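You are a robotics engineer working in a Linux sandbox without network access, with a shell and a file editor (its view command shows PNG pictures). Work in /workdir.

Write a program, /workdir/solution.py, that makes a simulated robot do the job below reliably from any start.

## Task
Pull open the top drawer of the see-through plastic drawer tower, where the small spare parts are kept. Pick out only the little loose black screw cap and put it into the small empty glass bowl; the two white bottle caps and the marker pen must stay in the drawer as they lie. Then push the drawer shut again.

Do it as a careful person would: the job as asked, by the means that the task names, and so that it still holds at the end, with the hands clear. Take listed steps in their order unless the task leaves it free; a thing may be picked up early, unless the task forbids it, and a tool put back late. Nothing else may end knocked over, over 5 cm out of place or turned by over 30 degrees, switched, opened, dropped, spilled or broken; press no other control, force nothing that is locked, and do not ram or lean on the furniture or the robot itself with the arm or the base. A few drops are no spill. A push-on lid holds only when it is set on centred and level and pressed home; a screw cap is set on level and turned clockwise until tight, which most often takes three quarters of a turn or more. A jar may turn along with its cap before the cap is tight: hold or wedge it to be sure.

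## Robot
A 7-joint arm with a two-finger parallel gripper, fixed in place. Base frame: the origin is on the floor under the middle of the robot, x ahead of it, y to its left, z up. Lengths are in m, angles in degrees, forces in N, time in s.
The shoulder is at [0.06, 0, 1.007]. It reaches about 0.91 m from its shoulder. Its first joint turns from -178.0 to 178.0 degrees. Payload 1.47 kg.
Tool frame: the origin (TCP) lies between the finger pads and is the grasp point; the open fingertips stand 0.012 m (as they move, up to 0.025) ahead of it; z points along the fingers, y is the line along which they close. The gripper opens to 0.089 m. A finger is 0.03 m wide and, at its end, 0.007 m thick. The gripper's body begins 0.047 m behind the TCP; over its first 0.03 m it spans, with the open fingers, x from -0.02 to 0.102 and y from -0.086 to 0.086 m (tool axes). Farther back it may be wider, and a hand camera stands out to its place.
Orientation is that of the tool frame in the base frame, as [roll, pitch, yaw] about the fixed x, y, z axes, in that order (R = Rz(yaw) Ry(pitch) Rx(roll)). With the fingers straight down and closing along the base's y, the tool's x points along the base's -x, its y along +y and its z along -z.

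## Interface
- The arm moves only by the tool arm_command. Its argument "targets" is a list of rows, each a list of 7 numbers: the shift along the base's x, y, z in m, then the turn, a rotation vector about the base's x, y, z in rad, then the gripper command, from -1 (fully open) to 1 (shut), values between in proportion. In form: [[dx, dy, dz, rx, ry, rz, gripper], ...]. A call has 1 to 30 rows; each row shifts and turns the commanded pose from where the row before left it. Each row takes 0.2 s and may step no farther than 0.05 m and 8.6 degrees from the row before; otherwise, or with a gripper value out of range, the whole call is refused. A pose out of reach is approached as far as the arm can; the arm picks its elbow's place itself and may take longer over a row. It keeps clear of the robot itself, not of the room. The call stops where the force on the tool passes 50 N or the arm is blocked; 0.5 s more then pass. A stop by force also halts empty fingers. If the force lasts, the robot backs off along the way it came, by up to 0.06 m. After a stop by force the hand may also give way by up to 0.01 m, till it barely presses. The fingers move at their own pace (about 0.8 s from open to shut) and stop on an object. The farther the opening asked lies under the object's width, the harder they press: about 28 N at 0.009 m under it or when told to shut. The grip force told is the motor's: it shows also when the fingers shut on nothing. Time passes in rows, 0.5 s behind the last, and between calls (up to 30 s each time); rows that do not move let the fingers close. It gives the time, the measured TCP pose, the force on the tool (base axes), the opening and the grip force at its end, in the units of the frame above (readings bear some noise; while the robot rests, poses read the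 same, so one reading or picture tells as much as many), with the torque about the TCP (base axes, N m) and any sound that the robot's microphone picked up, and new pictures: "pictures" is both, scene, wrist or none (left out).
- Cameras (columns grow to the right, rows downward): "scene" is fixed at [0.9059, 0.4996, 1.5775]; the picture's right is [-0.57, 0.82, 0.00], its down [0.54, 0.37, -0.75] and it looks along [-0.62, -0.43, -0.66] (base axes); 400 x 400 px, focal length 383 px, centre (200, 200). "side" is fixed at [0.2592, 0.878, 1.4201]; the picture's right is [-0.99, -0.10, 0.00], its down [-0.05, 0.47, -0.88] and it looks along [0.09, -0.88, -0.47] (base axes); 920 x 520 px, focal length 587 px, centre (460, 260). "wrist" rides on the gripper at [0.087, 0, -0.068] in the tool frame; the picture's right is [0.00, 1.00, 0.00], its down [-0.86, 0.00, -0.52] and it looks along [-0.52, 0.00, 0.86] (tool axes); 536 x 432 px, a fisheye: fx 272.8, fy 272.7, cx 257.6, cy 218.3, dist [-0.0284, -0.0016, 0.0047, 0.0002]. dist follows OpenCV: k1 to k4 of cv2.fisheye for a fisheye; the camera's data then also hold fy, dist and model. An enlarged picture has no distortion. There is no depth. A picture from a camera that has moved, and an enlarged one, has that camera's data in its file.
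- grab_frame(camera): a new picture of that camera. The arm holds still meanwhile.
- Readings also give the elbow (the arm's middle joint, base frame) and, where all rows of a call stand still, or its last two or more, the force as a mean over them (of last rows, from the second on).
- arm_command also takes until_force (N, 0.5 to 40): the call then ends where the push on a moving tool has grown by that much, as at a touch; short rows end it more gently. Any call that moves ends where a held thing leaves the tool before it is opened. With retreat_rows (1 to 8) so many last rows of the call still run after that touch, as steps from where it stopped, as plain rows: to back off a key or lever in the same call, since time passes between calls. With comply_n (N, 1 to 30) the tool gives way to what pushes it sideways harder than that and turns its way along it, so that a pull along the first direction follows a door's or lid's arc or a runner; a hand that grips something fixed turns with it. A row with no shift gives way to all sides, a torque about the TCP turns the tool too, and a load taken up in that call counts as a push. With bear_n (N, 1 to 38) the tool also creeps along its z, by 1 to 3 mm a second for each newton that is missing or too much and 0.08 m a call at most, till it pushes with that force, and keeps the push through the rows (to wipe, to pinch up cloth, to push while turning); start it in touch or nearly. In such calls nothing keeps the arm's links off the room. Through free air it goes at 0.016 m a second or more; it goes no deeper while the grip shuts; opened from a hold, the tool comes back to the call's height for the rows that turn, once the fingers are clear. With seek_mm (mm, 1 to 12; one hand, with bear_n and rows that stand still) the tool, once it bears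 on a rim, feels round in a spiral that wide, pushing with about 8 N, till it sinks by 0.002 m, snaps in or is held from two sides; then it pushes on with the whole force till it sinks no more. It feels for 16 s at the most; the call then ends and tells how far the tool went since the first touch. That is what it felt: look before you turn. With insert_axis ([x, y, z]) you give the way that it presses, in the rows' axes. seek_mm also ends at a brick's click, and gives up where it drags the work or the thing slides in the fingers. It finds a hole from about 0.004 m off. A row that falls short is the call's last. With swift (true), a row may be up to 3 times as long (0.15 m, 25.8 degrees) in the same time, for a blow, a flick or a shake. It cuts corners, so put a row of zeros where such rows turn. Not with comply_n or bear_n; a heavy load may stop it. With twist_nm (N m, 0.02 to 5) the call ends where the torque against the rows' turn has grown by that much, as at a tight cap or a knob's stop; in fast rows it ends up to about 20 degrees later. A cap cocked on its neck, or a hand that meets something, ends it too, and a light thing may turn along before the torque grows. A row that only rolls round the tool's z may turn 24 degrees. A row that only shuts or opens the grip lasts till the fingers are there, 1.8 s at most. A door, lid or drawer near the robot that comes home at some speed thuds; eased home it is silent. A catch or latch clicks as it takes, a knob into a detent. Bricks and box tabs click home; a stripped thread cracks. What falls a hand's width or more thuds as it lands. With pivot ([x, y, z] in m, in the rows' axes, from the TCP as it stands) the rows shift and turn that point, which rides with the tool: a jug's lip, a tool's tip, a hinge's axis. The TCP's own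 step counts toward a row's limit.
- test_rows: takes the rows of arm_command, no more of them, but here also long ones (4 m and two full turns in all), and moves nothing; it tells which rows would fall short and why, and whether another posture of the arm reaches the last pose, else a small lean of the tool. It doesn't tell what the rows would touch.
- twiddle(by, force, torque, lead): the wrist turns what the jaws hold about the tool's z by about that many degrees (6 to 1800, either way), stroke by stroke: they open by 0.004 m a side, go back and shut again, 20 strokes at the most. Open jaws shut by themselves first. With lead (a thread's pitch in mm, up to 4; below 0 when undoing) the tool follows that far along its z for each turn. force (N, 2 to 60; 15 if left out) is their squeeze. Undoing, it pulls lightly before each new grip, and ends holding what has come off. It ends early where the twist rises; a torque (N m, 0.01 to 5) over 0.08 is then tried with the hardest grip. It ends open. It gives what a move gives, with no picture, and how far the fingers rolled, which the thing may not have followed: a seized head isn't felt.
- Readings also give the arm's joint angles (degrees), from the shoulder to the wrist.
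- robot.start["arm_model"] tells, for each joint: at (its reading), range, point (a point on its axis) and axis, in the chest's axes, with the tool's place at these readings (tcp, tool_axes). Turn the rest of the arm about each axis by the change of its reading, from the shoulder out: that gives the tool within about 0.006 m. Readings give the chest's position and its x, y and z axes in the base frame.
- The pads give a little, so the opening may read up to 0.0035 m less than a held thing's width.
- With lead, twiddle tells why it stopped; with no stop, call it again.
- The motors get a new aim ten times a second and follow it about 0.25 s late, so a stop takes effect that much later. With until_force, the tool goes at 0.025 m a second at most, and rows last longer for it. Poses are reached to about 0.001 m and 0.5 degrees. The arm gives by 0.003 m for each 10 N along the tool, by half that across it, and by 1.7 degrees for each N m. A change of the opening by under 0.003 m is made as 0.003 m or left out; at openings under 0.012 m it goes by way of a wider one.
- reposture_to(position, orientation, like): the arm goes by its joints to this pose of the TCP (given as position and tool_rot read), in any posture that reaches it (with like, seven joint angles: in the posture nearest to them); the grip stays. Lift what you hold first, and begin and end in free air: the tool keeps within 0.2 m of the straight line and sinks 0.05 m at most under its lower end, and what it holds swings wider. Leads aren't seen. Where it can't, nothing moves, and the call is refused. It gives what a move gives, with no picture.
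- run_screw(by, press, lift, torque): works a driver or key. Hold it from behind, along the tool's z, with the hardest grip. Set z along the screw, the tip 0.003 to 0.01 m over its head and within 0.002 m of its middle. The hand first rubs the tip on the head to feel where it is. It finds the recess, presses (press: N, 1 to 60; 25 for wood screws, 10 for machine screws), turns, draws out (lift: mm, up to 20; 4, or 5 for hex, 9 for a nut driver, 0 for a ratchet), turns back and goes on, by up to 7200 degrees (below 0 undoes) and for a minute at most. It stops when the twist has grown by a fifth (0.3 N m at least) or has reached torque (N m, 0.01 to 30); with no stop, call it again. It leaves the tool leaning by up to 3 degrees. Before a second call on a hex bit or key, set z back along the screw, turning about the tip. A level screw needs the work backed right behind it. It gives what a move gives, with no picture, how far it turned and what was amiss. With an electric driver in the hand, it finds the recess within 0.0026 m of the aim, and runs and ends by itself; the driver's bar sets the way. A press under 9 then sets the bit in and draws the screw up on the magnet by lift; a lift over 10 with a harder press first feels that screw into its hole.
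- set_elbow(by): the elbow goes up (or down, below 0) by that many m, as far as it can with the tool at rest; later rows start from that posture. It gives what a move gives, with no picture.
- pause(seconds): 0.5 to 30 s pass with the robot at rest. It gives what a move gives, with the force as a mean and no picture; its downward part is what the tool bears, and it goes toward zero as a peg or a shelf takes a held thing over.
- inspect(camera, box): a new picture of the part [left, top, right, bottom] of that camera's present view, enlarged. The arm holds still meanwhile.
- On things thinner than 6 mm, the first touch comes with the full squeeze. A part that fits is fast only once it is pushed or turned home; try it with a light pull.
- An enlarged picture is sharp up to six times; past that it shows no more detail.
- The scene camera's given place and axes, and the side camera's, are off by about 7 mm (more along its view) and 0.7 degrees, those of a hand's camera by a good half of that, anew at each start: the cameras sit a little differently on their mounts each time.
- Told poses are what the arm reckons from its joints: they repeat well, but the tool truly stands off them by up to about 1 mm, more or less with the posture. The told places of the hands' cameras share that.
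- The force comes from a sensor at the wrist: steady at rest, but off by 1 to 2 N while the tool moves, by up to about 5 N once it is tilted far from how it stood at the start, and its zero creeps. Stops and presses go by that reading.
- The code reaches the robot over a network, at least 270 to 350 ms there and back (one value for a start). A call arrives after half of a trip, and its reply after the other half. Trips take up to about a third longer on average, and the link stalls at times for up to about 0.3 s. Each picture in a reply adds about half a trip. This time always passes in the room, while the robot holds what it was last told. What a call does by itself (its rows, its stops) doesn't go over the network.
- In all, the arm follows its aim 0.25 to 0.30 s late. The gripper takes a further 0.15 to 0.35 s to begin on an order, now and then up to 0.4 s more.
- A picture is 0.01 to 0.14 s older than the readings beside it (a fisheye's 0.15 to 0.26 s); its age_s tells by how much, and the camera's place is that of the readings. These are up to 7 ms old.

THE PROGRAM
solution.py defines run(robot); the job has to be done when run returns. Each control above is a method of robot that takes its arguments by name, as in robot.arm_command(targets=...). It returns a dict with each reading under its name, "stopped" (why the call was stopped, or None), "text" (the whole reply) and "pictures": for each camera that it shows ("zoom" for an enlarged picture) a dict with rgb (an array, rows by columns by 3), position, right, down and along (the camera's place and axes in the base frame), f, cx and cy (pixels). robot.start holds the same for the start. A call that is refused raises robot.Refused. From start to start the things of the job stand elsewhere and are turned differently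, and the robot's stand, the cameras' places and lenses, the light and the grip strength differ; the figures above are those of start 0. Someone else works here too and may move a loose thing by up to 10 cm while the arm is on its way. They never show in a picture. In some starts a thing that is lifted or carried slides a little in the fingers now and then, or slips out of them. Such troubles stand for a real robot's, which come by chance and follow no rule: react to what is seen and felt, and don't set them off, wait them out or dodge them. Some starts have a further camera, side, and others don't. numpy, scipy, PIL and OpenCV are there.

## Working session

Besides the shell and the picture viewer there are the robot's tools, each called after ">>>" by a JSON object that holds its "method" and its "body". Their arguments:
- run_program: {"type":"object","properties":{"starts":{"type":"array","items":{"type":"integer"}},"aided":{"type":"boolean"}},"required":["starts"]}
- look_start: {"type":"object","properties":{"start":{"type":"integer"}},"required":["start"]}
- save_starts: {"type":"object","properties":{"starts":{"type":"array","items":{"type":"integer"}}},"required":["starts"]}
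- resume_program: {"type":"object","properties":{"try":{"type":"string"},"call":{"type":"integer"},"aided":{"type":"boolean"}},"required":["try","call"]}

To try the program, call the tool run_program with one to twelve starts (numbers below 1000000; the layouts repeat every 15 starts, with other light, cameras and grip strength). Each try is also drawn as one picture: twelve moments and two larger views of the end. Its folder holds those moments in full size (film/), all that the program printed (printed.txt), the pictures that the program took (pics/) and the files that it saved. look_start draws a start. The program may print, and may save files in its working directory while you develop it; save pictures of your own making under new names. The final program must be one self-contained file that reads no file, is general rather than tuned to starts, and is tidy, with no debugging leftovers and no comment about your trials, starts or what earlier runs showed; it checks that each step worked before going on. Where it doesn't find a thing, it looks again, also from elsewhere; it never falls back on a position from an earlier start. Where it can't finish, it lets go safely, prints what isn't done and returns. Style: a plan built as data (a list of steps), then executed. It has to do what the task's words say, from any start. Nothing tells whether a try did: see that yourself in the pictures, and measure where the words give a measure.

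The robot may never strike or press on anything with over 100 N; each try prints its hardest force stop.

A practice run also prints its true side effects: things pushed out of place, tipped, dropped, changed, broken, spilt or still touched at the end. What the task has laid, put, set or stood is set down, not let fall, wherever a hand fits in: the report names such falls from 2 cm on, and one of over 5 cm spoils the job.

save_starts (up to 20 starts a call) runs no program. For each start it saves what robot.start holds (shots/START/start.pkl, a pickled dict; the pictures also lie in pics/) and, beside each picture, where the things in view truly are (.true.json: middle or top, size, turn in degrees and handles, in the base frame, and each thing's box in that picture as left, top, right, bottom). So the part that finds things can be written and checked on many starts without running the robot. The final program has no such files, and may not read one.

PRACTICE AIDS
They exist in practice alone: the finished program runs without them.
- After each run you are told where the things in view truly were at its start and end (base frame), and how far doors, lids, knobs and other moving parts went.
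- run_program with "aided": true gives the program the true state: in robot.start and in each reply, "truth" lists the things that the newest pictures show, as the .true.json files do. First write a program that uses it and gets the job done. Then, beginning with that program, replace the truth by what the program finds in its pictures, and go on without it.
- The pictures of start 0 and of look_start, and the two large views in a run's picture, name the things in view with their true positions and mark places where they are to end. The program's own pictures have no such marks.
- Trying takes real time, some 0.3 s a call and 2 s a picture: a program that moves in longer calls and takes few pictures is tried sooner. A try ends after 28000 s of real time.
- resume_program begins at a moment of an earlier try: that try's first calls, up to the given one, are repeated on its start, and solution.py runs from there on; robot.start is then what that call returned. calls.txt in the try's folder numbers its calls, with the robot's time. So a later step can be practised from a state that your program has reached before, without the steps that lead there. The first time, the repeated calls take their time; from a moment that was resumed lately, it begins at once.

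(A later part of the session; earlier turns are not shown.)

View /workdir/runs/005_start0/film.png

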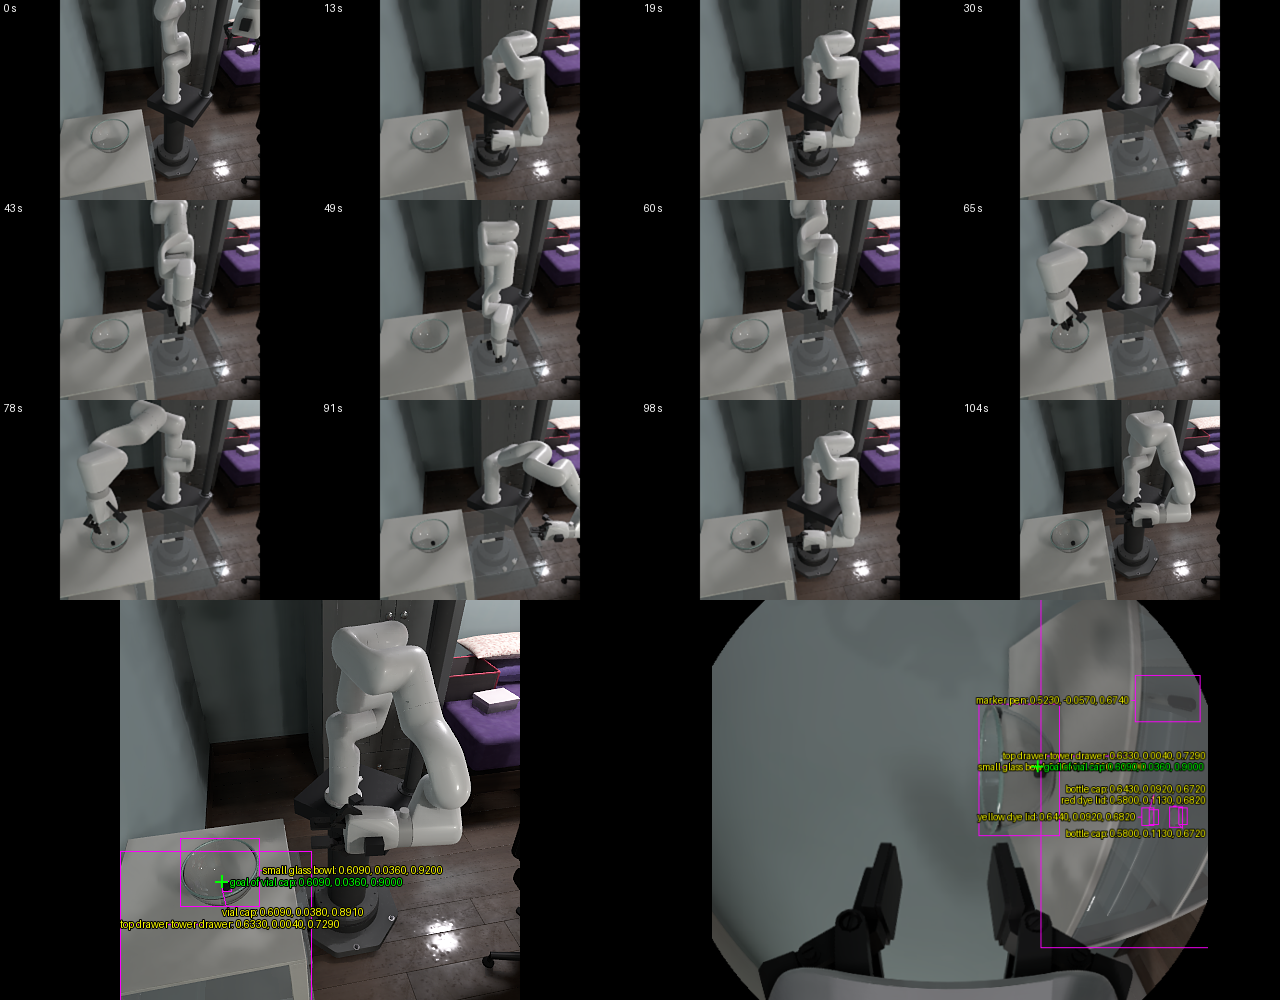

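```bash
cd /workdir; sed -n 9,50p runs/005_start0/printed.txt | cut -c1-150
```

```text
  route 9 0 0.5865956652370276 20 every row is in reach
  t=11.4 rows=12  p=[0.4552, 0.185, 1.0097] F=[0.2, -0.1, 0.3] w=0.0887 q=[68.3, 14.6, -9.4, 125.0, -72.3, 102.0, 50.4]  
handle axes [-0.9925  0.1219  0.    ] [-0.1219 -0.9925  0.    ]
  t=13.4 rows=5  p=[0.4558, 0.1852, 0.8486] F=[0.3, 0.5, 0.4] w=0.046 q=[65.4, 38.2, -7.5, 119.6, -68.3, 94.0, 67.5]  
look handle bowl [ 0.0496 -0.0064  0.92  ] cap [0.0446 0.     0.672 ]
  t=15.3 rows=2  p=[0.4755, 0.1643, 0.8492] F=[-0.1, -0.1, 0.3] w=0.046 q=[63.2, 37.4, -9.2, 121.1, -71.2, 91.5, 67.6]  
  t=17.4 rows=9 {'until_force': 3} p=[0.484, 0.1549, 0.8494] F=[-1.0, 0.1, 0.3] w=0.046 q=[62.2, 37.2, -10.0, 121.7, -72.6, 90.4, 67.7] stopped in row
touch True 0.0009051887991513574
  t=18.5 rows=1  p=[0.4826, 0.1567, 0.8495] F=[0.0, -0.5, 0.2] w=0.046 q=[62.4, 37.2, -9.8, 121.6, -72.4, 90.6, 67.6]  
  t=20.0 rows=1  p=[0.4827, 0.1565, 0.8493] F=[0.1, -0.3, 0.3] w=0.0235 q=[62.5, 37.5, -9.9, 121.5, -72.4, 90.8, 68.0]  
  t=24.5 rows=18  p=[0.2826, 0.3568, 0.8493] F=[3.0, -0.4, 0.1] w=0.0235 q=[83.1, 53.0, 2.9, 90.0, -50.4, 118.1, 64.2]  
  t=27.4 rows=14 {'until_force': 6} p=[0.2675, 0.3716, 0.849] F=[3.1, -1.0, 0.3] w=0.0235 q=[84.7, 55.2, 3.2, 85.7, -49.7, 120.3, 63.4] stopped in row
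end True 0.30631865761001237
  t=28.9 rows=1  p=[0.2674, 0.3716, 0.8491] F=[-0.1, -0.1, 0.2] w=0.0465 q=[84.6, 54.8, 3.3, 86.0, -49.6, 120.0, 63.5]  
  t=30.0 rows=1  p=[0.2413, 0.3994, 0.8486] F=[-0.1, -0.2, 0.3] w=0.0465 q=[87.7, 59.5, 3.7, 77.2, -49.0, 124.1, 61.0]  
  t=31.9 rows=5  p=[0.2402, 0.3993, 1.0096] F=[-0.5, 0.3, 0.2] w=0.0465 q=[89.0, 41.8, 3.2, 81.5, -54.5, 132.9, 49.0]  
pick_cap
  route 0 0 0.35308351995524884 1 every row is in reach
  t=36.6 rows=17  p=[0.4058, 0.2301, 0.9598] F=[0.2, -0.1, 0.8] w=0.0885 q=[47.9, -10.4, -13.6, 129.1, -2.5, 60.5, -99.4]  
look drawer bowl [ 0.0496 -0.0064  0.92  ] cap [0.3487 0.     0.672 ]
  route 0 0 0.032036107865925166 1 every row is in reach
  t=38.9 rows=2  p=[0.3638, 0.1873, 0.9207] F=[0.0, 0.1, 0.8] w=0.0885 q=[46.0, -19.2, -13.7, 143.7, -5.4, 55.1, -99.0]  
look drawer2 bowl [ 0.0496 -0.0064  0.92  ] cap [0.3487 0.     0.672 ]
  route 0 0 0.5943142358547144 286 every row is in reach
  t=43.3 rows=2  p=[0.3936, 0.243, 0.9311] F=[0.1, -0.4, 0.2] w=0.0405 q=[48.3, -8.4, -11.9, 132.1, -2.0, 56.5, -97.3]  
cap axes [ 0.  0. -1.] [1. 0. 0.]
  t=45.5 rows=5  p=[0.3927, 0.243, 0.7417] F=[0.2, 0.3, 0.2] w=0.0405 q=[49.1, 16.5, -11.8, 141.0, 7.9, 23.0, -104.5]  
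look hover bowl [ 0.0496 -0.0064  0.92  ] cap [0.3487 0.     0.672 ]
moved [0. 0. 0.]
  t=47.2 rows=1  p=[0.3928, 0.2432, 0.7419] F=[0.2, -0.1, 0.2] w=0.0405 q=[48.5, 16.4, -11.3, 141.1, 8.6, 22.9, -105.3]  
  t=48.8 rows=3  p=[0.3935, 0.243, 0.6989] F=[0.4, 0.3, 0.3] w=0.0405 q=[45.5, 24.3, -7.7, 139.6, 11.7, 16.6, -107.8]  
look low bowl [ 0.0496 -0.0064  0.92  ] cap [0.3487 0.     0.672 ]
  t=51.7 rows=9 {'until_force': 3} p=[0.3938, 0.2426, 0.6896] F=[0.4, 0.1, 0.6] w=0.0405 q=[44.8, 26.0, -6.9, 139.3, 12.1, 15.2, -108.2] stopped in ro
floor True -0.0019000000000000128
  t=52.8 rows=1  p=[0.3937, 0.2425, 0.6916] F=[0.3, -0.1, 0.1] w=0.0405 q=[44.9, 25.6, -7.0, 139.4, 12.0, 15.4, -108.1]  
  t=54.6 rows=1  p=[0.3938, 0.2424, 0.6917] F=[0.5, 0.0, 0.2] w=0.0173 q=[44.8, 25.6, -7.0, 139.4, 12.0, 15.4, -108.1]  
  t=56.3 rows=3  p=[0.3925, 0.2431, 0.7413] F=[0.6, -0.3, 0.0] w=0.0173 q=[47.9, 16.6, -10.7, 140.7, 6.8, 23.4, -103.8]  
look lifted bowl [ 0.0496 -0.0064  0.92  ] cap [0.3494 0.0007 0.721 ]
  t=58.8 rows=5  p=[0.3923, 0.2435, 0.9313] F=[0.3, -0.3, 0.0] w=0.0173 q=[47.8, -8.8, -11.3, 132.5, -1.8, 56.1, -97.1]  
place_cap
  t=60.1 rows=2  p=[0.392, 0.2432, 1.0099] F=[0.4, 0.0, 0.1] w=0.0173 q=[47.3, -12.8, -10.2, 123.2, -2.2, 69.3, -96.6]  
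  route 525 0 1.1600547768772236 323 every row is in reach
```

>>> {"method": "run_program", "body": {"starts": [1,2,3,4,5,6,7], "aided": true}}

```text
start 1: the program ran to its end; ended at 34 s after 19 calls; force stops 0; side effects: none; picture: runs/006_start1/film.png
truly, at the start (base frame, m): top drawer tower drawer middle [0.595, 0.4, 0.729], slid to 0.0 (shut 0.0, open 0.304); vial cap middle [0.546, 0.4, 0.672], turned 180.0 degrees; small glass bowl middle [0.616, 0.465, 0.92], turned -57.0 degrees
truly, at the end (base frame, m): top drawer tower drawer middle [0.291, 0.4, 0.729], slid to 0.3042 (shut 0.0, open 0.304); vial cap middle [0.242, 0.4, 0.672], turned 180.0 degrees; small glass bowl middle [0.616, 0.465, 0.92], turned -57.0 degrees; red dye lid middle [0.162, 0.44, 0.682], turned to -0.0 degrees (shut 0.0, open 165.0); bottle cap middle [0.162, 0.44, 0.672], turned 180.0 degrees; yellow dye lid middle [0.222, 0.47, 0.682], turned to -0.0 degrees (shut 0.0, open 165.0); bottle cap middle [0.222, 0.47, 0.672], turned 180.0 degrees; marker pen middle [0.242, 0.28, 0.674], turned 180.0 degrees
truly, parts that move: top drawer tower drawer slides from 0 (shut) to 304 (open) mm: 0 at the start, 0 to 304.2 on the way, 304.2 at the end; red dye lid turns from 0 (shut) to 165 (open) degrees: -0 at the start, -0 to -0 on the way, -0 at the end; yellow dye lid turns from 0 (shut) to 165 (open) degrees: -0 at the start, -0 to -0 on the way, -0 at the end; second drawer tower drawer slides from 0 (shut) to 304 (open) mm: 0 at the start, 0 to 0 on the way, 0 at the end
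wl [-0.011 -0.065  0.92 ] cap [0.059 0.    0.672]
  route 0 0 0.12948117411855709 1 every row is in reach
  t=6.8 rows=9  p=[0.2746, 0.4803, 1.0501] F=[0.9, 0.2, 0.1] w=0.0887 q=[97.7, 11.2, -35.7, 91.8, 6.7, 79.2, -48.8]  
look oblique bowl [-0.011 -0.065  0.92 ] cap [0.059 0.    0.672]
open_drawer
  route 6 0 0.5958238035398484 10 every row is in reach
  t=13.2 rows=22  p=[0.34, 0.4058, 1.0091] F=[-0.3, 0.0, 1.3] w=0.0887 q=[112.2, 18.3, -28.5, 122.6, -77.7, 89.1, -132.1]  
handle axes [-0.9703  0.2419  0.    ] [0.2419 0.9703 0.    ]
  t=15.2 rows=5  p=[0.3407, 0.4056, 0.8484] F=[-0.3, -0.1, 1.3] w=0.0459 q=[108.5, 43.0, -25.4, 116.9, -70.5, 80.2, -116.6]  
look handle bowl [-0.011 -0.065  0.92 ] cap [0.059 0.    0.672]
  t=17.1 rows=2  p=[0.3686, 0.4062, 0.8487] F=[-0.2, -0.1, 1.3] w=0.0459 q=[106.0, 43.8, -26.7, 116.4, -73.7, 77.9, -116.5]  
  t=19.4 rows=9 {'until_force': 3} p=[0.3821, 0.4059, 0.849] F=[-0.8, -0.1, 1.2] w=0.0459 q=[104.7, 44.1, -27.3, 116.1, -75.0, 76.7, -116.5] stopped in row 7: the force on the tool changed by as much as was asked; the commanded pose now lies on the row's line, as far along as the tool got 
touch True 0.0004989262722430374
  t=20.5 rows=1  p=[0.3805, 0.4056, 0.849] F=[-0.3, -0.2, 1.0] w=0.0459 q=[104.8, 44.0, -27.2, 116.2, -74.9, 76.9, -116.5]  
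  t=22.2 rows=1  p=[0.38, 0.4059, 0.8487] F=[-0.4, -0.3, 1.1] w=0.0236 q=[104.8, 44.1, -27.2, 116.1, -74.9, 77.0, -116.2]  
  t=26.7 rows=18  p=[0.0968, 0.4062, 0.8489] F=[1.9, 1.3, 0.8] w=0.0236 q=[108.4, 46.2, 8.7, 103.9, -58.0, 113.3, -111.3]  
  t=29.6 rows=14 {'until_force': 6} p=[0.076, 0.4061, 0.8489] F=[0.9, -0.1, 1.1] w=0.0236 q=[106.7, 48.1, 13.5, 101.1, -58.2, 117.3, -110.1] stopped in row 10: the force on the tool changed by as much as was asked; the commanded pose now lies on the row's line, as far along as the tool got 
end True 0.3061
  t=31.3 rows=1  p=[0.076, 0.4061, 0.8489] F=[-0.1, -0.3, 1.1] w=0.0465 q=[106.6, 47.9, 13.6, 101.2, -58.2, 117.1, -110.5]  
  t=32.4 rows=1  p=[0.0366, 0.4059, 0.8496] F=[-0.5, -0.3, 1.6] w=0.0465 q=[106.9, 51.1, 18.7, 95.7, -57.2, 122.3, -109.1]  
  t=33.8 rows=4  p=[0.035, 0.4076, 0.9025] F=[-1.9, -0.3, 2.1] w=0.0465 q=[105.9, 44.2, 20.4, 98.0, -57.7, 125.1, -112.5] stopped in row 3: the arm was blocked (arm near the robot's body); the commanded pose is now the measured one 
TROUBLE the arm ended 0.107 m off its aim (stopped in row 3: the arm was blocked (arm near the robot's body); the commanded pose is now the measured one)

start 2: the program ran to its end; ended at 100 s after 62 calls; force stops 0; side effects: none; picture: runs/006_start2/film.png
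truly, at the start (base frame, m): top drawer tower drawer middle [0.595, 0.4, 0.729], slid to 0.0 (shut 0.0, open 0.304); small glass bowl middle [0.557, 0.279, 0.92], turned -89.0 degrees
truly, at the end (base frame, m): top drawer tower drawer middle [0.595, 0.4, 0.729], slid to 0.0 (shut 0.0, open 0.304); vial cap middle [0.556, 0.279, 0.891], turned 150.0 degrees; small glass bowl middle [0.557, 0.279, 0.92], turned -89.0 degrees; red dye lid middle [0.52, 0.402, 0.682], turned to -0.0 degrees (shut 0.0, open 165.0); bottle cap middle [0.52, 0.402, 0.672], turned 180.0 degrees; yellow dye lid middle [0.58, 0.432, 0.682], turned to -0.0 degrees (shut 0.0, open 165.0); bottle cap middle [0.58, 0.432, 0.672], turned 180.0 degrees
truly, parts that move: top drawer tower drawer slides from 0 (shut) to 304 (open) mm: 0 at the start, 0 to 304.2 on the way, 0 at the end; red dye lid turns from 0 (shut) to 165 (open) degrees: -0 at the start, -0 to -0 on the way, -0 at the end; second drawer tower drawer slides from 0 (shut) to 304 (open) mm: 0 at the start, 0 to 0 on the way, 0 at the end; yellow dye lid turns from 0 (shut) to 165 (open) degrees: -0 at the start, -0 to -0 on the way, -0 at the end
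 0.3] w=0.017 q=[40.6, 21.8, -13.3, 96.8, 5.5, 62.0, -124.3]  
  t=69.2 rows=11 {'until_force': 2} p=[0.5574, 0.2792, 0.9121] F=[-0.3, -0.4, 0.6] w=0.017 q=[40.4, 22.5, -13.0, 97.3, 5.6, 61.0, -124.4] stopped in row 7: the force on the tool changed by as much as was asked; the commanded pose now lies on the row's line, as far along as the tool got 
bowl floor True -0.008399999999999963
  t=70.3 rows=1  p=[0.5565, 0.2786, 0.9129] F=[0.0, -0.3, 0.0] w=0.017 q=[40.5, 22.2, -13.0, 97.5, 5.5, 61.0, -124.3]  
  t=71.5 rows=1  p=[0.5565, 0.2787, 0.913] F=[-0.1, -0.3, -0.1] w=0.0295 q=[40.5, 22.2, -13.0, 97.5, 5.5, 61.0, -124.3]  
  t=73.8 rows=6  p=[0.5578, 0.2788, 1.0205] F=[0.2, 0.1, 0.2] w=0.0295 q=[39.1, 19.0, -12.2, 84.1, 4.0, 77.4, -123.2]  
  t=75.6 rows=1  p=[0.5577, 0.2791, 1.0206] F=[-0.1, 0.0, -0.1] w=0.0887 q=[39.2, 19.0, -12.2, 84.1, 4.0, 77.4, -123.2]  
look placed bowl [0.048 0.121 0.92 ] cap [0.049 0.121 0.891]
shut_drawer
  route 6 0 0.6630513809995278 10 every row is in reach
  t=81.1 rows=18  p=[0.0365, 0.4059, 1.0095] F=[0.3, 0.1, -1.2] w=0.0887 q=[103.2, 32.3, 24.7, 99.8, -60.5, 131.8, -123.0]  
handle axes [-0.9703  0.2419  0.    ] [0.2419 0.9703 0.    ]
  t=82.9 rows=5  p=[0.0361, 0.4058, 0.8487] F=[0.0, 0.1, -0.6] w=0.0459 q=[104.5, 52.5, 21.9, 94.9, -58.7, 124.5, -108.1]  
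look handle bowl [0.048 0.121 0.92 ] cap [0.049 0.121 0.891]
  t=85.3 rows=5  p=[0.0768, 0.4055, 0.8499] F=[0.0, 0.1, -0.8] w=0.0459 q=[100.3, 49.2, 21.2, 100.9, -61.1, 120.9, -108.3]  
  t=86.9 rows=1  p=[0.0767, 0.4051, 0.8492] F=[0.0, -0.2, -0.8] w=0.0236 q=[100.3, 49.1, 21.2, 101.0, -61.1, 120.8, -108.1]  
  t=91.4 rows=18  p=[0.3604, 0.4049, 0.8494] F=[-3.0, -2.2, -0.7] w=0.0236 q=[77.1, 39.9, 6.6, 116.3, -86.4, 96.6, -113.5]  
  t=94.2 rows=14 {'until_force': 6} p=[0.3811, 0.4048, 0.8492] F=[-0.8, -0.7, -0.9] w=0.0236 q=[75.6, 40.2, 5.4, 115.7, -88.4, 95.0, -114.0] stopped in row 10: the force on the tool changed by as much as was asked; the commanded pose now lies on the row's line, as far along as the tool got 
end True 0.0008000000000000229
  t=95.8 rows=1  p=[0.3816, 0.4053, 0.8497] F=[-0.1, 0.1, -1.1] w=0.0465 q=[75.4, 40.0, 5.4, 115.7, -88.4, 94.7, -114.6]  
  t=97.1 rows=2  p=[0.3405, 0.4056, 0.8488] F=[0.1, -0.2, -1.2] w=0.0465 q=[78.3, 39.7, 8.1, 116.3, -83.9, 98.0, -113.4]  
  t=99.0 rows=5  p=[0.3405, 0.4062, 1.0088] F=[0.0, -0.2, -1.1] w=0.0465 q=[76.8, 16.9, 10.0, 121.7, -83.7, 98.9, -130.8]  
look end bowl [0.048 0.121 0.92 ] cap [0.049 0.121 0.891]

start 3: the program ran to its end; ended at 104 s after 62 calls; force stops 0; side effects: none; picture: runs/006_start3/film.png
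truly, at the start (base frame, m): top drawer tower drawer middle [0.595, 0.4, 0.729], slid to 0.0 (shut 0.0, open 0.304); small glass bowl middle [0.557, 0.312, 0.92], turned 69.0 degrees
truly, at the end (base frame, m): top drawer tower drawer middle [0.595, 0.4, 0.729], slid to 0.0 (shut 0.0, open 0.304); vial cap middle [0.557, 0.311, 0.891], turned 150.0 degrees; small glass bowl middle [0.557, 0.312, 0.92], turned 69.0 degrees; red dye lid middle [0.52, 0.489, 0.682], turned to -0.0 degrees (shut 0.0, open 165.0); bottle cap middle [0.52, 0.489, 0.672], turned 180.0 degrees; yellow dye lid middle [0.58, 0.519, 0.682], turned to -0.0 degrees (shut 0.0, open 165.0); bottle cap middle [0.58, 0.519, 0.672], turned 180.0 degrees; marker pen middle [0.599, 0.329, 0.674], turned 180.0 degrees
truly, parts that move: top drawer tower drawer slides from 0 (shut) to 304 (open) mm: 0 at the start, 0 to 304.2 on the way, 0 at the end; red dye lid turns from 0 (shut) to 165 (open) degrees: -0 at the start, -0 to -0 on the way, -0 at the end; yellow dye lid turns from 0 (shut) to 165 (open) degrees: -0 at the start, -0 to -0 on the way, -0 at the end; second drawer tower drawer slides from 0 (shut) to 304 (open) mm: 0 at the start, 0 to 0 on the way, 0 at the end
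[0.1, 0.2, 0.4] w=0.0173 q=[43.6, 24.9, -14.1, 92.4, 6.7, 63.1, -121.9]  
  t=72.3 rows=11 {'until_force': 2} p=[0.5568, 0.3112, 0.9113] F=[0.3, 0.1, 1.1] w=0.0173 q=[43.5, 25.4, -13.8, 93.2, 6.7, 61.9, -121.9] stopped in row 7: the force on the tool changed by as much as was asked; the commanded pose now lies on the row's line, as far along as the tool got 
bowl floor True -0.009199999999999986
  t=73.4 rows=1  p=[0.5567, 0.3113, 0.9121] F=[0.0, 0.2, 0.3] w=0.0173 q=[43.5, 25.4, -13.8, 93.2, 6.7, 62.0, -121.9]  
  t=74.9 rows=1  p=[0.5568, 0.3114, 0.9122] F=[0.0, 0.3, 0.2] w=0.0295 q=[43.5, 25.4, -13.8, 93.2, 6.7, 62.0, -121.9]  
  t=77.0 rows=6  p=[0.5569, 0.3123, 1.0198] F=[-0.2, 0.1, -0.3] w=0.0295 q=[41.8, 23.0, -12.8, 78.6, 5.2, 79.2, -121.2]  
  t=78.7 rows=1  p=[0.5569, 0.3125, 1.0203] F=[-0.1, 0.1, -0.2] w=0.0888 q=[41.8, 23.0, -12.8, 78.5, 5.2, 79.3, -121.2]  
look placed bowl [0.048 0.088 0.92 ] cap [0.048 0.089 0.891]
shut_drawer
  route 6 0 0.6581008684196575 10 every row is in reach
  t=84.3 rows=18  p=[0.0368, 0.4055, 1.0101] F=[0.1, 0.5, 1.5] w=0.0888 q=[103.7, 32.1, 24.0, 100.1, -60.6, 131.7, -123.2]  
handle axes [-0.9703  0.2419  0.    ] [0.2419 0.9703 0.    ]
  t=86.8 rows=5  p=[0.0367, 0.406, 0.8487] F=[-0.7, 0.7, 1.4] w=0.0464 q=[104.8, 52.1, 21.6, 95.3, -58.7, 124.0, -108.2]  
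look handle bowl [0.048 0.088 0.92 ] cap [0.048 0.089 0.891]
  t=89.0 rows=4  p=[0.0768, 0.4058, 0.8489] F=[-0.3, 0.4, 1.4] w=0.0464 q=[100.5, 48.8, 20.8, 101.1, -60.9, 120.2, -108.2]  
  t=91.3 rows=1  p=[0.0766, 0.4058, 0.849] F=[-0.1, 0.4, 1.2] w=0.0236 q=[100.6, 49.0, 20.8, 101.0, -60.9, 120.4, -108.2]  
  t=95.8 rows=18  p=[0.36, 0.4055, 0.8491] F=[-3.1, -1.3, 1.4] w=0.0236 q=[77.7, 39.9, 6.0, 116.2, -86.0, 96.2, -113.4]  
  t=98.6 rows=14 {'until_force': 6} p=[0.3805, 0.4055, 0.8492] F=[-1.2, 0.0, 1.2] w=0.0236 q=[76.1, 40.3, 4.8, 115.5, -88.0, 94.7, -114.0] stopped in row 10: the force on the tool changed by as much as was asked; the commanded pose now lies on the row's line, as far along as the tool got 
end True 0.0015000000000000013
  t=100.1 rows=1  p=[0.3807, 0.4059, 0.8493] F=[-0.3, 0.6, 1.3] w=0.0464 q=[75.9, 40.0, 4.9, 115.5, -87.9, 94.3, -114.1]  
  t=101.4 rows=2  p=[0.3409, 0.4056, 0.8488] F=[-0.1, 0.7, 1.2] w=0.0464 q=[78.8, 39.7, 7.4, 116.3, -83.9, 97.6, -113.6]  
  t=103.3 rows=5  p=[0.3403, 0.4061, 1.0092] F=[0.0, 0.9, 1.3] w=0.0464 q=[77.6, 16.9, 9.3, 122.1, -84.0, 98.9, -130.4]  
look end bowl [0.048 0.088 0.92 ] cap [0.048 0.089 0.891]

start 4: the program ran to its end; ended at 104 s after 62 calls; force stops 0; side effects: none; picture: runs/006_start4/film.png
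truly, at the start (base frame, m): top drawer tower drawer middle [0.703, -0.138, 0.729], slid to 0.0 (shut 0.0, open 0.304); small glass bowl middle [0.782, -0.115, 0.92], turned 177.0 degrees
truly, at the end (base frame, m): top drawer tower drawer middle [0.703, -0.138, 0.729], slid to -0.0 (shut 0.0, open 0.304); small glass bowl middle [0.782, -0.114, 0.92], turned 177.0 degrees; red dye lid middle [0.721, -0.099, 0.682], turned to -0.0 degrees (shut 0.0, open 165.0); bottle cap middle [0.721, -0.099, 0.672], turned 135.0 degrees
truly, parts that move: top drawer tower drawer slides from 0 (shut) to 304 (open) mm: 0 at the start, 0 to 304.2 on the way, -0 at the end; second drawer tower drawer slides from 0 (shut) to 304 (open) mm: 0 at the start, 0 to 0 on the way, 0 at the end; red dye lid turns from 0 (shut) to 165 (open) degrees: -0 at the start, -0 to -0 on the way, -0 at the end; yellow dye lid turns from 0 (shut) to 165 (open) degrees: -0 at the start, -0 to -0 on the way, -0 at the end
 -27.2]  
  t=71.8 rows=11 {'until_force': 2} p=[0.7731, -0.1151, 0.9163] F=[1.3, -0.5, -0.7] w=0.0176 q=[12.3, 43.5, -32.7, 75.5, 33.1, 49.1, -27.4] stopped in row 7: the force on the tool changed by as much as was asked; the commanded pose now lies on the row's line, as far along as the tool got 
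bowl floor True -0.007852771359139865
  t=72.8 rows=1  p=[0.7731, -0.1149, 0.9173] F=[1.6, -0.3, -1.3] w=0.0176 q=[12.3, 43.5, -32.7, 75.5, 33.0, 49.2, -27.4]  
  t=74.3 rows=1  p=[0.7732, -0.115, 0.9176] F=[1.6, -0.6, -1.3] w=0.0295 q=[12.3, 43.5, -32.7, 75.5, 33.0, 49.2, -27.4]  
  t=76.3 rows=6  p=[0.7733, -0.1143, 1.0233] F=[1.5, -0.5, -1.4] w=0.0295 q=[9.5, 40.4, -33.6, 62.5, 28.8, 63.9, -22.6]  
  t=78.2 rows=1  p=[0.7733, -0.1143, 1.0237] F=[1.4, -0.8, -1.1] w=0.0886 q=[9.6, 40.3, -33.7, 62.5, 28.7, 63.8, -22.2]  
look placed bowl [-0.0289 -0.0721  0.92  ] cap [-0.0317 -0.075   0.891 ]
shut_drawer
  route 6 1 0.8323376457150486 19 every row is in reach
  t=86.0 rows=30  p=[0.3129, 0.2614, 1.009] F=[6.7, -2.9, -5.4] w=0.0889 q=[97.2, 23.4, -20.5, 113.2, -49.2, 116.3, -128.2]  
handle axes [-0.9703  0.2419  0.    ] [0.2419 0.9703 0.    ]
  t=87.8 rows=5  p=[0.3134, 0.2613, 0.8487] F=[6.9, -2.8, -5.2] w=0.0461 q=[92.7, 45.1, -17.2, 109.1, -40.8, 103.4, -116.7]  
look handle bowl [-0.0289 -0.0721  0.92  ] cap [-0.0317 -0.075   0.891 ]
  t=90.0 rows=4  p=[0.3409, 0.2325, 0.8488] F=[6.7, -3.3, -5.0] w=0.0461 q=[91.3, 43.0, -19.9, 114.3, -43.6, 98.8, -116.4]  
  t=91.6 rows=1  p=[0.341, 0.2327, 0.8496] F=[7.0, -3.2, -5.1] w=0.0238 q=[91.3, 42.8, -19.8, 114.3, -43.6, 98.8, -116.5]  
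  t=96.1 rows=18  p=[0.5411, 0.032, 0.8495] F=[3.0, -2.8, -4.9] w=0.0238 q=[69.8, 43.4, -37.4, 125.0, -72.3, 70.6, -113.3]  
  t=98.8 rows=14 {'until_force': 6} p=[0.5554, 0.0174, 0.8494] F=[5.5, -2.4, -4.8] w=0.0238 q=[67.6, 44.3, -38.3, 124.0, -74.2, 68.9, -113.1] stopped in row 10: the force on the tool changed by as much as was asked; the commanded pose now lies on the row's line, as far along as the tool got 
end True 0.0016970562748477303
  t=100.4 rows=1  p=[0.5566, 0.0183, 0.8496] F=[6.7, -3.1, -5.0] w=0.0464 q=[67.3, 43.8, -38.2, 124.0, -74.2, 68.5, -113.6]  
  t=101.7 rows=2  p=[0.5277, 0.0456, 0.8492] F=[7.4, -2.9, -5.1] w=0.0464 q=[71.0, 42.2, -35.7, 125.6, -70.5, 72.8, -113.9]  
  t=103.5 rows=4  p=[0.5276, 0.0468, 1.0084] F=[7.3, -2.7, -4.8] w=0.0464 q=[80.4, 14.1, -44.9, 131.1, -79.7, 85.6, -129.6]  
look end bowl [-0.0289 -0.0721  0.92  ] cap [-0.0317 -0.075   0.891 ]

start 5: the program ran to its end; ended at 0 s after 0 calls; force stops 0; side effects: none; picture: runs/006_start5/film.png
truly, at the start (base frame, m): top drawer tower drawer middle [0.145, -0.774, 0.729], slid to 0.0 (shut 0.0, open 0.304); small glass bowl middle [0.222, -0.738, 0.92], turned -98.0 degrees
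truly, at the end (base frame, m): top drawer tower drawer middle [0.145, -0.774, 0.729], slid to 0.0 (shut 0.0, open 0.304); small glass bowl middle [0.222, -0.738, 0.92], turned -98.0 degrees
truly, parts that move: top drawer tower drawer slides from 0 (shut) to 304 (open) mm: 0 at the start, 0 to 0 on the way, 0 at the end
find_tower
TROUBLE the arm has no clear way there

start 6: the program ran to its end; ended at 0 s after 0 calls; force stops 0; side effects: none; picture: runs/006_start6/film.png
truly, at the start (base frame, m): top drawer tower drawer middle [0.633, 0.216, 0.729], slid to 0.0 (shut 0.0, open 0.304); small glass bowl middle [0.54, 0.224, 0.92], turned -120.0 degrees
truly, at the end (base frame, m): top drawer tower drawer middle [0.633, 0.216, 0.729], slid to 0.0 (shut 0.0, open 0.304); small glass bowl middle [0.54, 0.224, 0.92], turned -120.0 degrees
truly, parts that move: top drawer tower drawer slides from 0 (shut) to 304 (open) mm: 0 at the start, 0 to 0 on the way, 0 at the end
find_tower
TROUBLE the arm has no clear way there

start 7: the program ran to its end; ended at 112 s after 63 calls; force stops 0; side effects: none; picture: runs/006_start7/film.png
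truly, at the start (base frame, m): top drawer tower drawer middle [0.739, -0.102, 0.729], slid to 0.0 (shut 0.0, open 0.304); small glass bowl middle [0.765, 0.028, 0.92], turned 117.0 degrees
truly, at the end (base frame, m): top drawer tower drawer middle [0.739, -0.102, 0.729], slid to 0.0 (shut 0.0, open 0.304); vial cap middle [0.7, -0.009, 0.891], turned 120.0 degrees; small glass bowl middle [0.699, -0.008, 0.92], turned 118.0 degrees; red dye lid middle [0.748, 0.013, 0.682], turned to -0.0 degrees (shut 0.0, open 165.0); bottle cap middle [0.748, 0.013, 0.672], turned 135.0 degrees; yellow dye lid middle [0.812, -0.008, 0.682], turned to -0.0 degrees (shut 0.0, open 165.0); bottle cap middle [0.812, -0.008, 0.672], turned 135.0 degrees; marker pen middle [0.691, -0.156, 0.674], turned 135.0 degrees
truly, parts that move: top drawer tower drawer slides from 0 (shut) to 304 (open) mm: 0 at the start, 0 to 304.2 on the way, 0 at the end; red dye lid turns from 0 (shut) to 165 (open) degrees: -0 at the start, -0 to -0 on the way, -0 at the end; second drawer tower drawer slides from 0 (shut) to 304 (open) mm: 0 at the start, 0 to 0 on the way, 0 at the end; yellow dye lid turns from 0 (shut) to 165 (open) degrees: -0 at the start, -0 to -0 on the way, -0 at the end
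 q=[0.4, 36.2, -1.6, 74.0, 0.6, 70.0, -121.2]  
  t=81.0 rows=11 {'until_force': 2} p=[0.699, -0.0086, 0.9105] F=[-0.4, 0.3, 0.9] w=0.0172 q=[0.4, 36.6, -1.5, 74.9, 0.6, 68.6, -120.7] stopped in row 8: the force on the tool changed by as much as was asked; the commanded pose now lies on the row's line, as far along as the tool got 
bowl floor True -0.010000000000000009
  t=82.2 rows=1  p=[0.699, -0.0088, 0.9114] F=[-0.2, 0.4, 0.2] w=0.0172 q=[0.4, 36.6, -1.5, 74.8, 0.6, 68.8, -120.7]  
  t=83.7 rows=1  p=[0.6991, -0.0088, 0.9116] F=[-0.1, 0.4, 0.3] w=0.0296 q=[0.4, 36.5, -1.5, 74.8, 0.6, 68.8, -120.7]  
  t=85.9 rows=6  p=[0.6991, -0.0075, 1.0194] F=[0.1, 0.4, -0.1] w=0.0296 q=[-0.4, 36.4, -0.6, 57.4, 0.5, 86.2, -121.1]  
  t=87.8 rows=1  p=[0.699, -0.0077, 1.0201] F=[0.0, 0.5, 0.2] w=0.0888 q=[-0.4, 36.4, -0.6, 57.3, 0.5, 86.3, -121.1]  
look placed bowl [ 0.1047 -0.0389  0.92  ] cap [ 0.1033 -0.0389  0.891 ]
shut_drawer
  route 6 0 0.632195835328747 22 every row is in reach
  t=93.1 rows=16  p=[0.3476, 0.2962, 1.0089] F=[0.1, 0.5, 1.3] w=0.0888 q=[60.2, 31.0, 19.6, 101.2, -61.4, 128.8, -124.8]  
handle axes [-0.9703  0.2419  0.    ] [0.2419 0.9703 0.    ]
  t=94.8 rows=4  p=[0.3486, 0.2969, 0.8492] F=[0.0, 0.3, 1.5] w=0.046 q=[62.1, 50.3, 15.8, 96.5, -58.0, 119.9, -110.6]  
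look handle bowl [ 0.1047 -0.0389  0.92  ] cap [ 0.1033 -0.0389  0.891 ]
  t=97.2 rows=4  p=[0.3763, 0.2677, 0.8488] F=[0.2, 0.3, 1.6] w=0.046 q=[58.4, 47.6, 14.7, 101.9, -60.5, 116.4, -111.2]  
  t=99.5 rows=1  p=[0.3762, 0.268, 0.8488] F=[0.2, 0.5, 1.6] w=0.0236 q=[58.6, 47.8, 14.6, 101.7, -60.5, 116.5, -110.9]  
  t=104.1 rows=18  p=[0.5763, 0.0678, 0.8487] F=[-2.3, 1.6, 1.4] w=0.0236 q=[36.1, 41.0, -0.1, 114.1, -85.7, 92.3, -114.9]  
  t=107.0 rows=14 {'until_force': 6} p=[0.5911, 0.0528, 0.8488] F=[-0.1, 1.3, 1.6] w=0.0236 q=[34.7, 41.5, -1.4, 113.2, -87.6, 90.7, -115.3] stopped in row 10: the force on the tool changed by as much as was asked; the commanded pose now lies on the row's line, as far along as the tool got 
end True 0.0008485281374239206
  t=108.7 rows=1  p=[0.5912, 0.0529, 0.8489] F=[0.1, 0.3, 1.3] w=0.0464 q=[34.5, 41.3, -1.2, 112.9, -87.0, 90.5, -116.1]  
  t=110.0 rows=2  p=[0.5627, 0.0812, 0.8491] F=[0.4, 0.2, 1.4] w=0.0464 q=[37.5, 40.2, 1.0, 115.0, -84.0, 93.3, -114.3]  
  t=111.8 rows=4  p=[0.5627, 0.0815, 1.0087] F=[-0.1, 0.2, 1.6] w=0.0464 q=[37.8, 18.0, 1.1, 120.2, -84.3, 95.4, -131.4]  
look end bowl [ 0.1047 -0.0389  0.92  ] cap [ 0.1033 -0.0389  0.891 ]
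```

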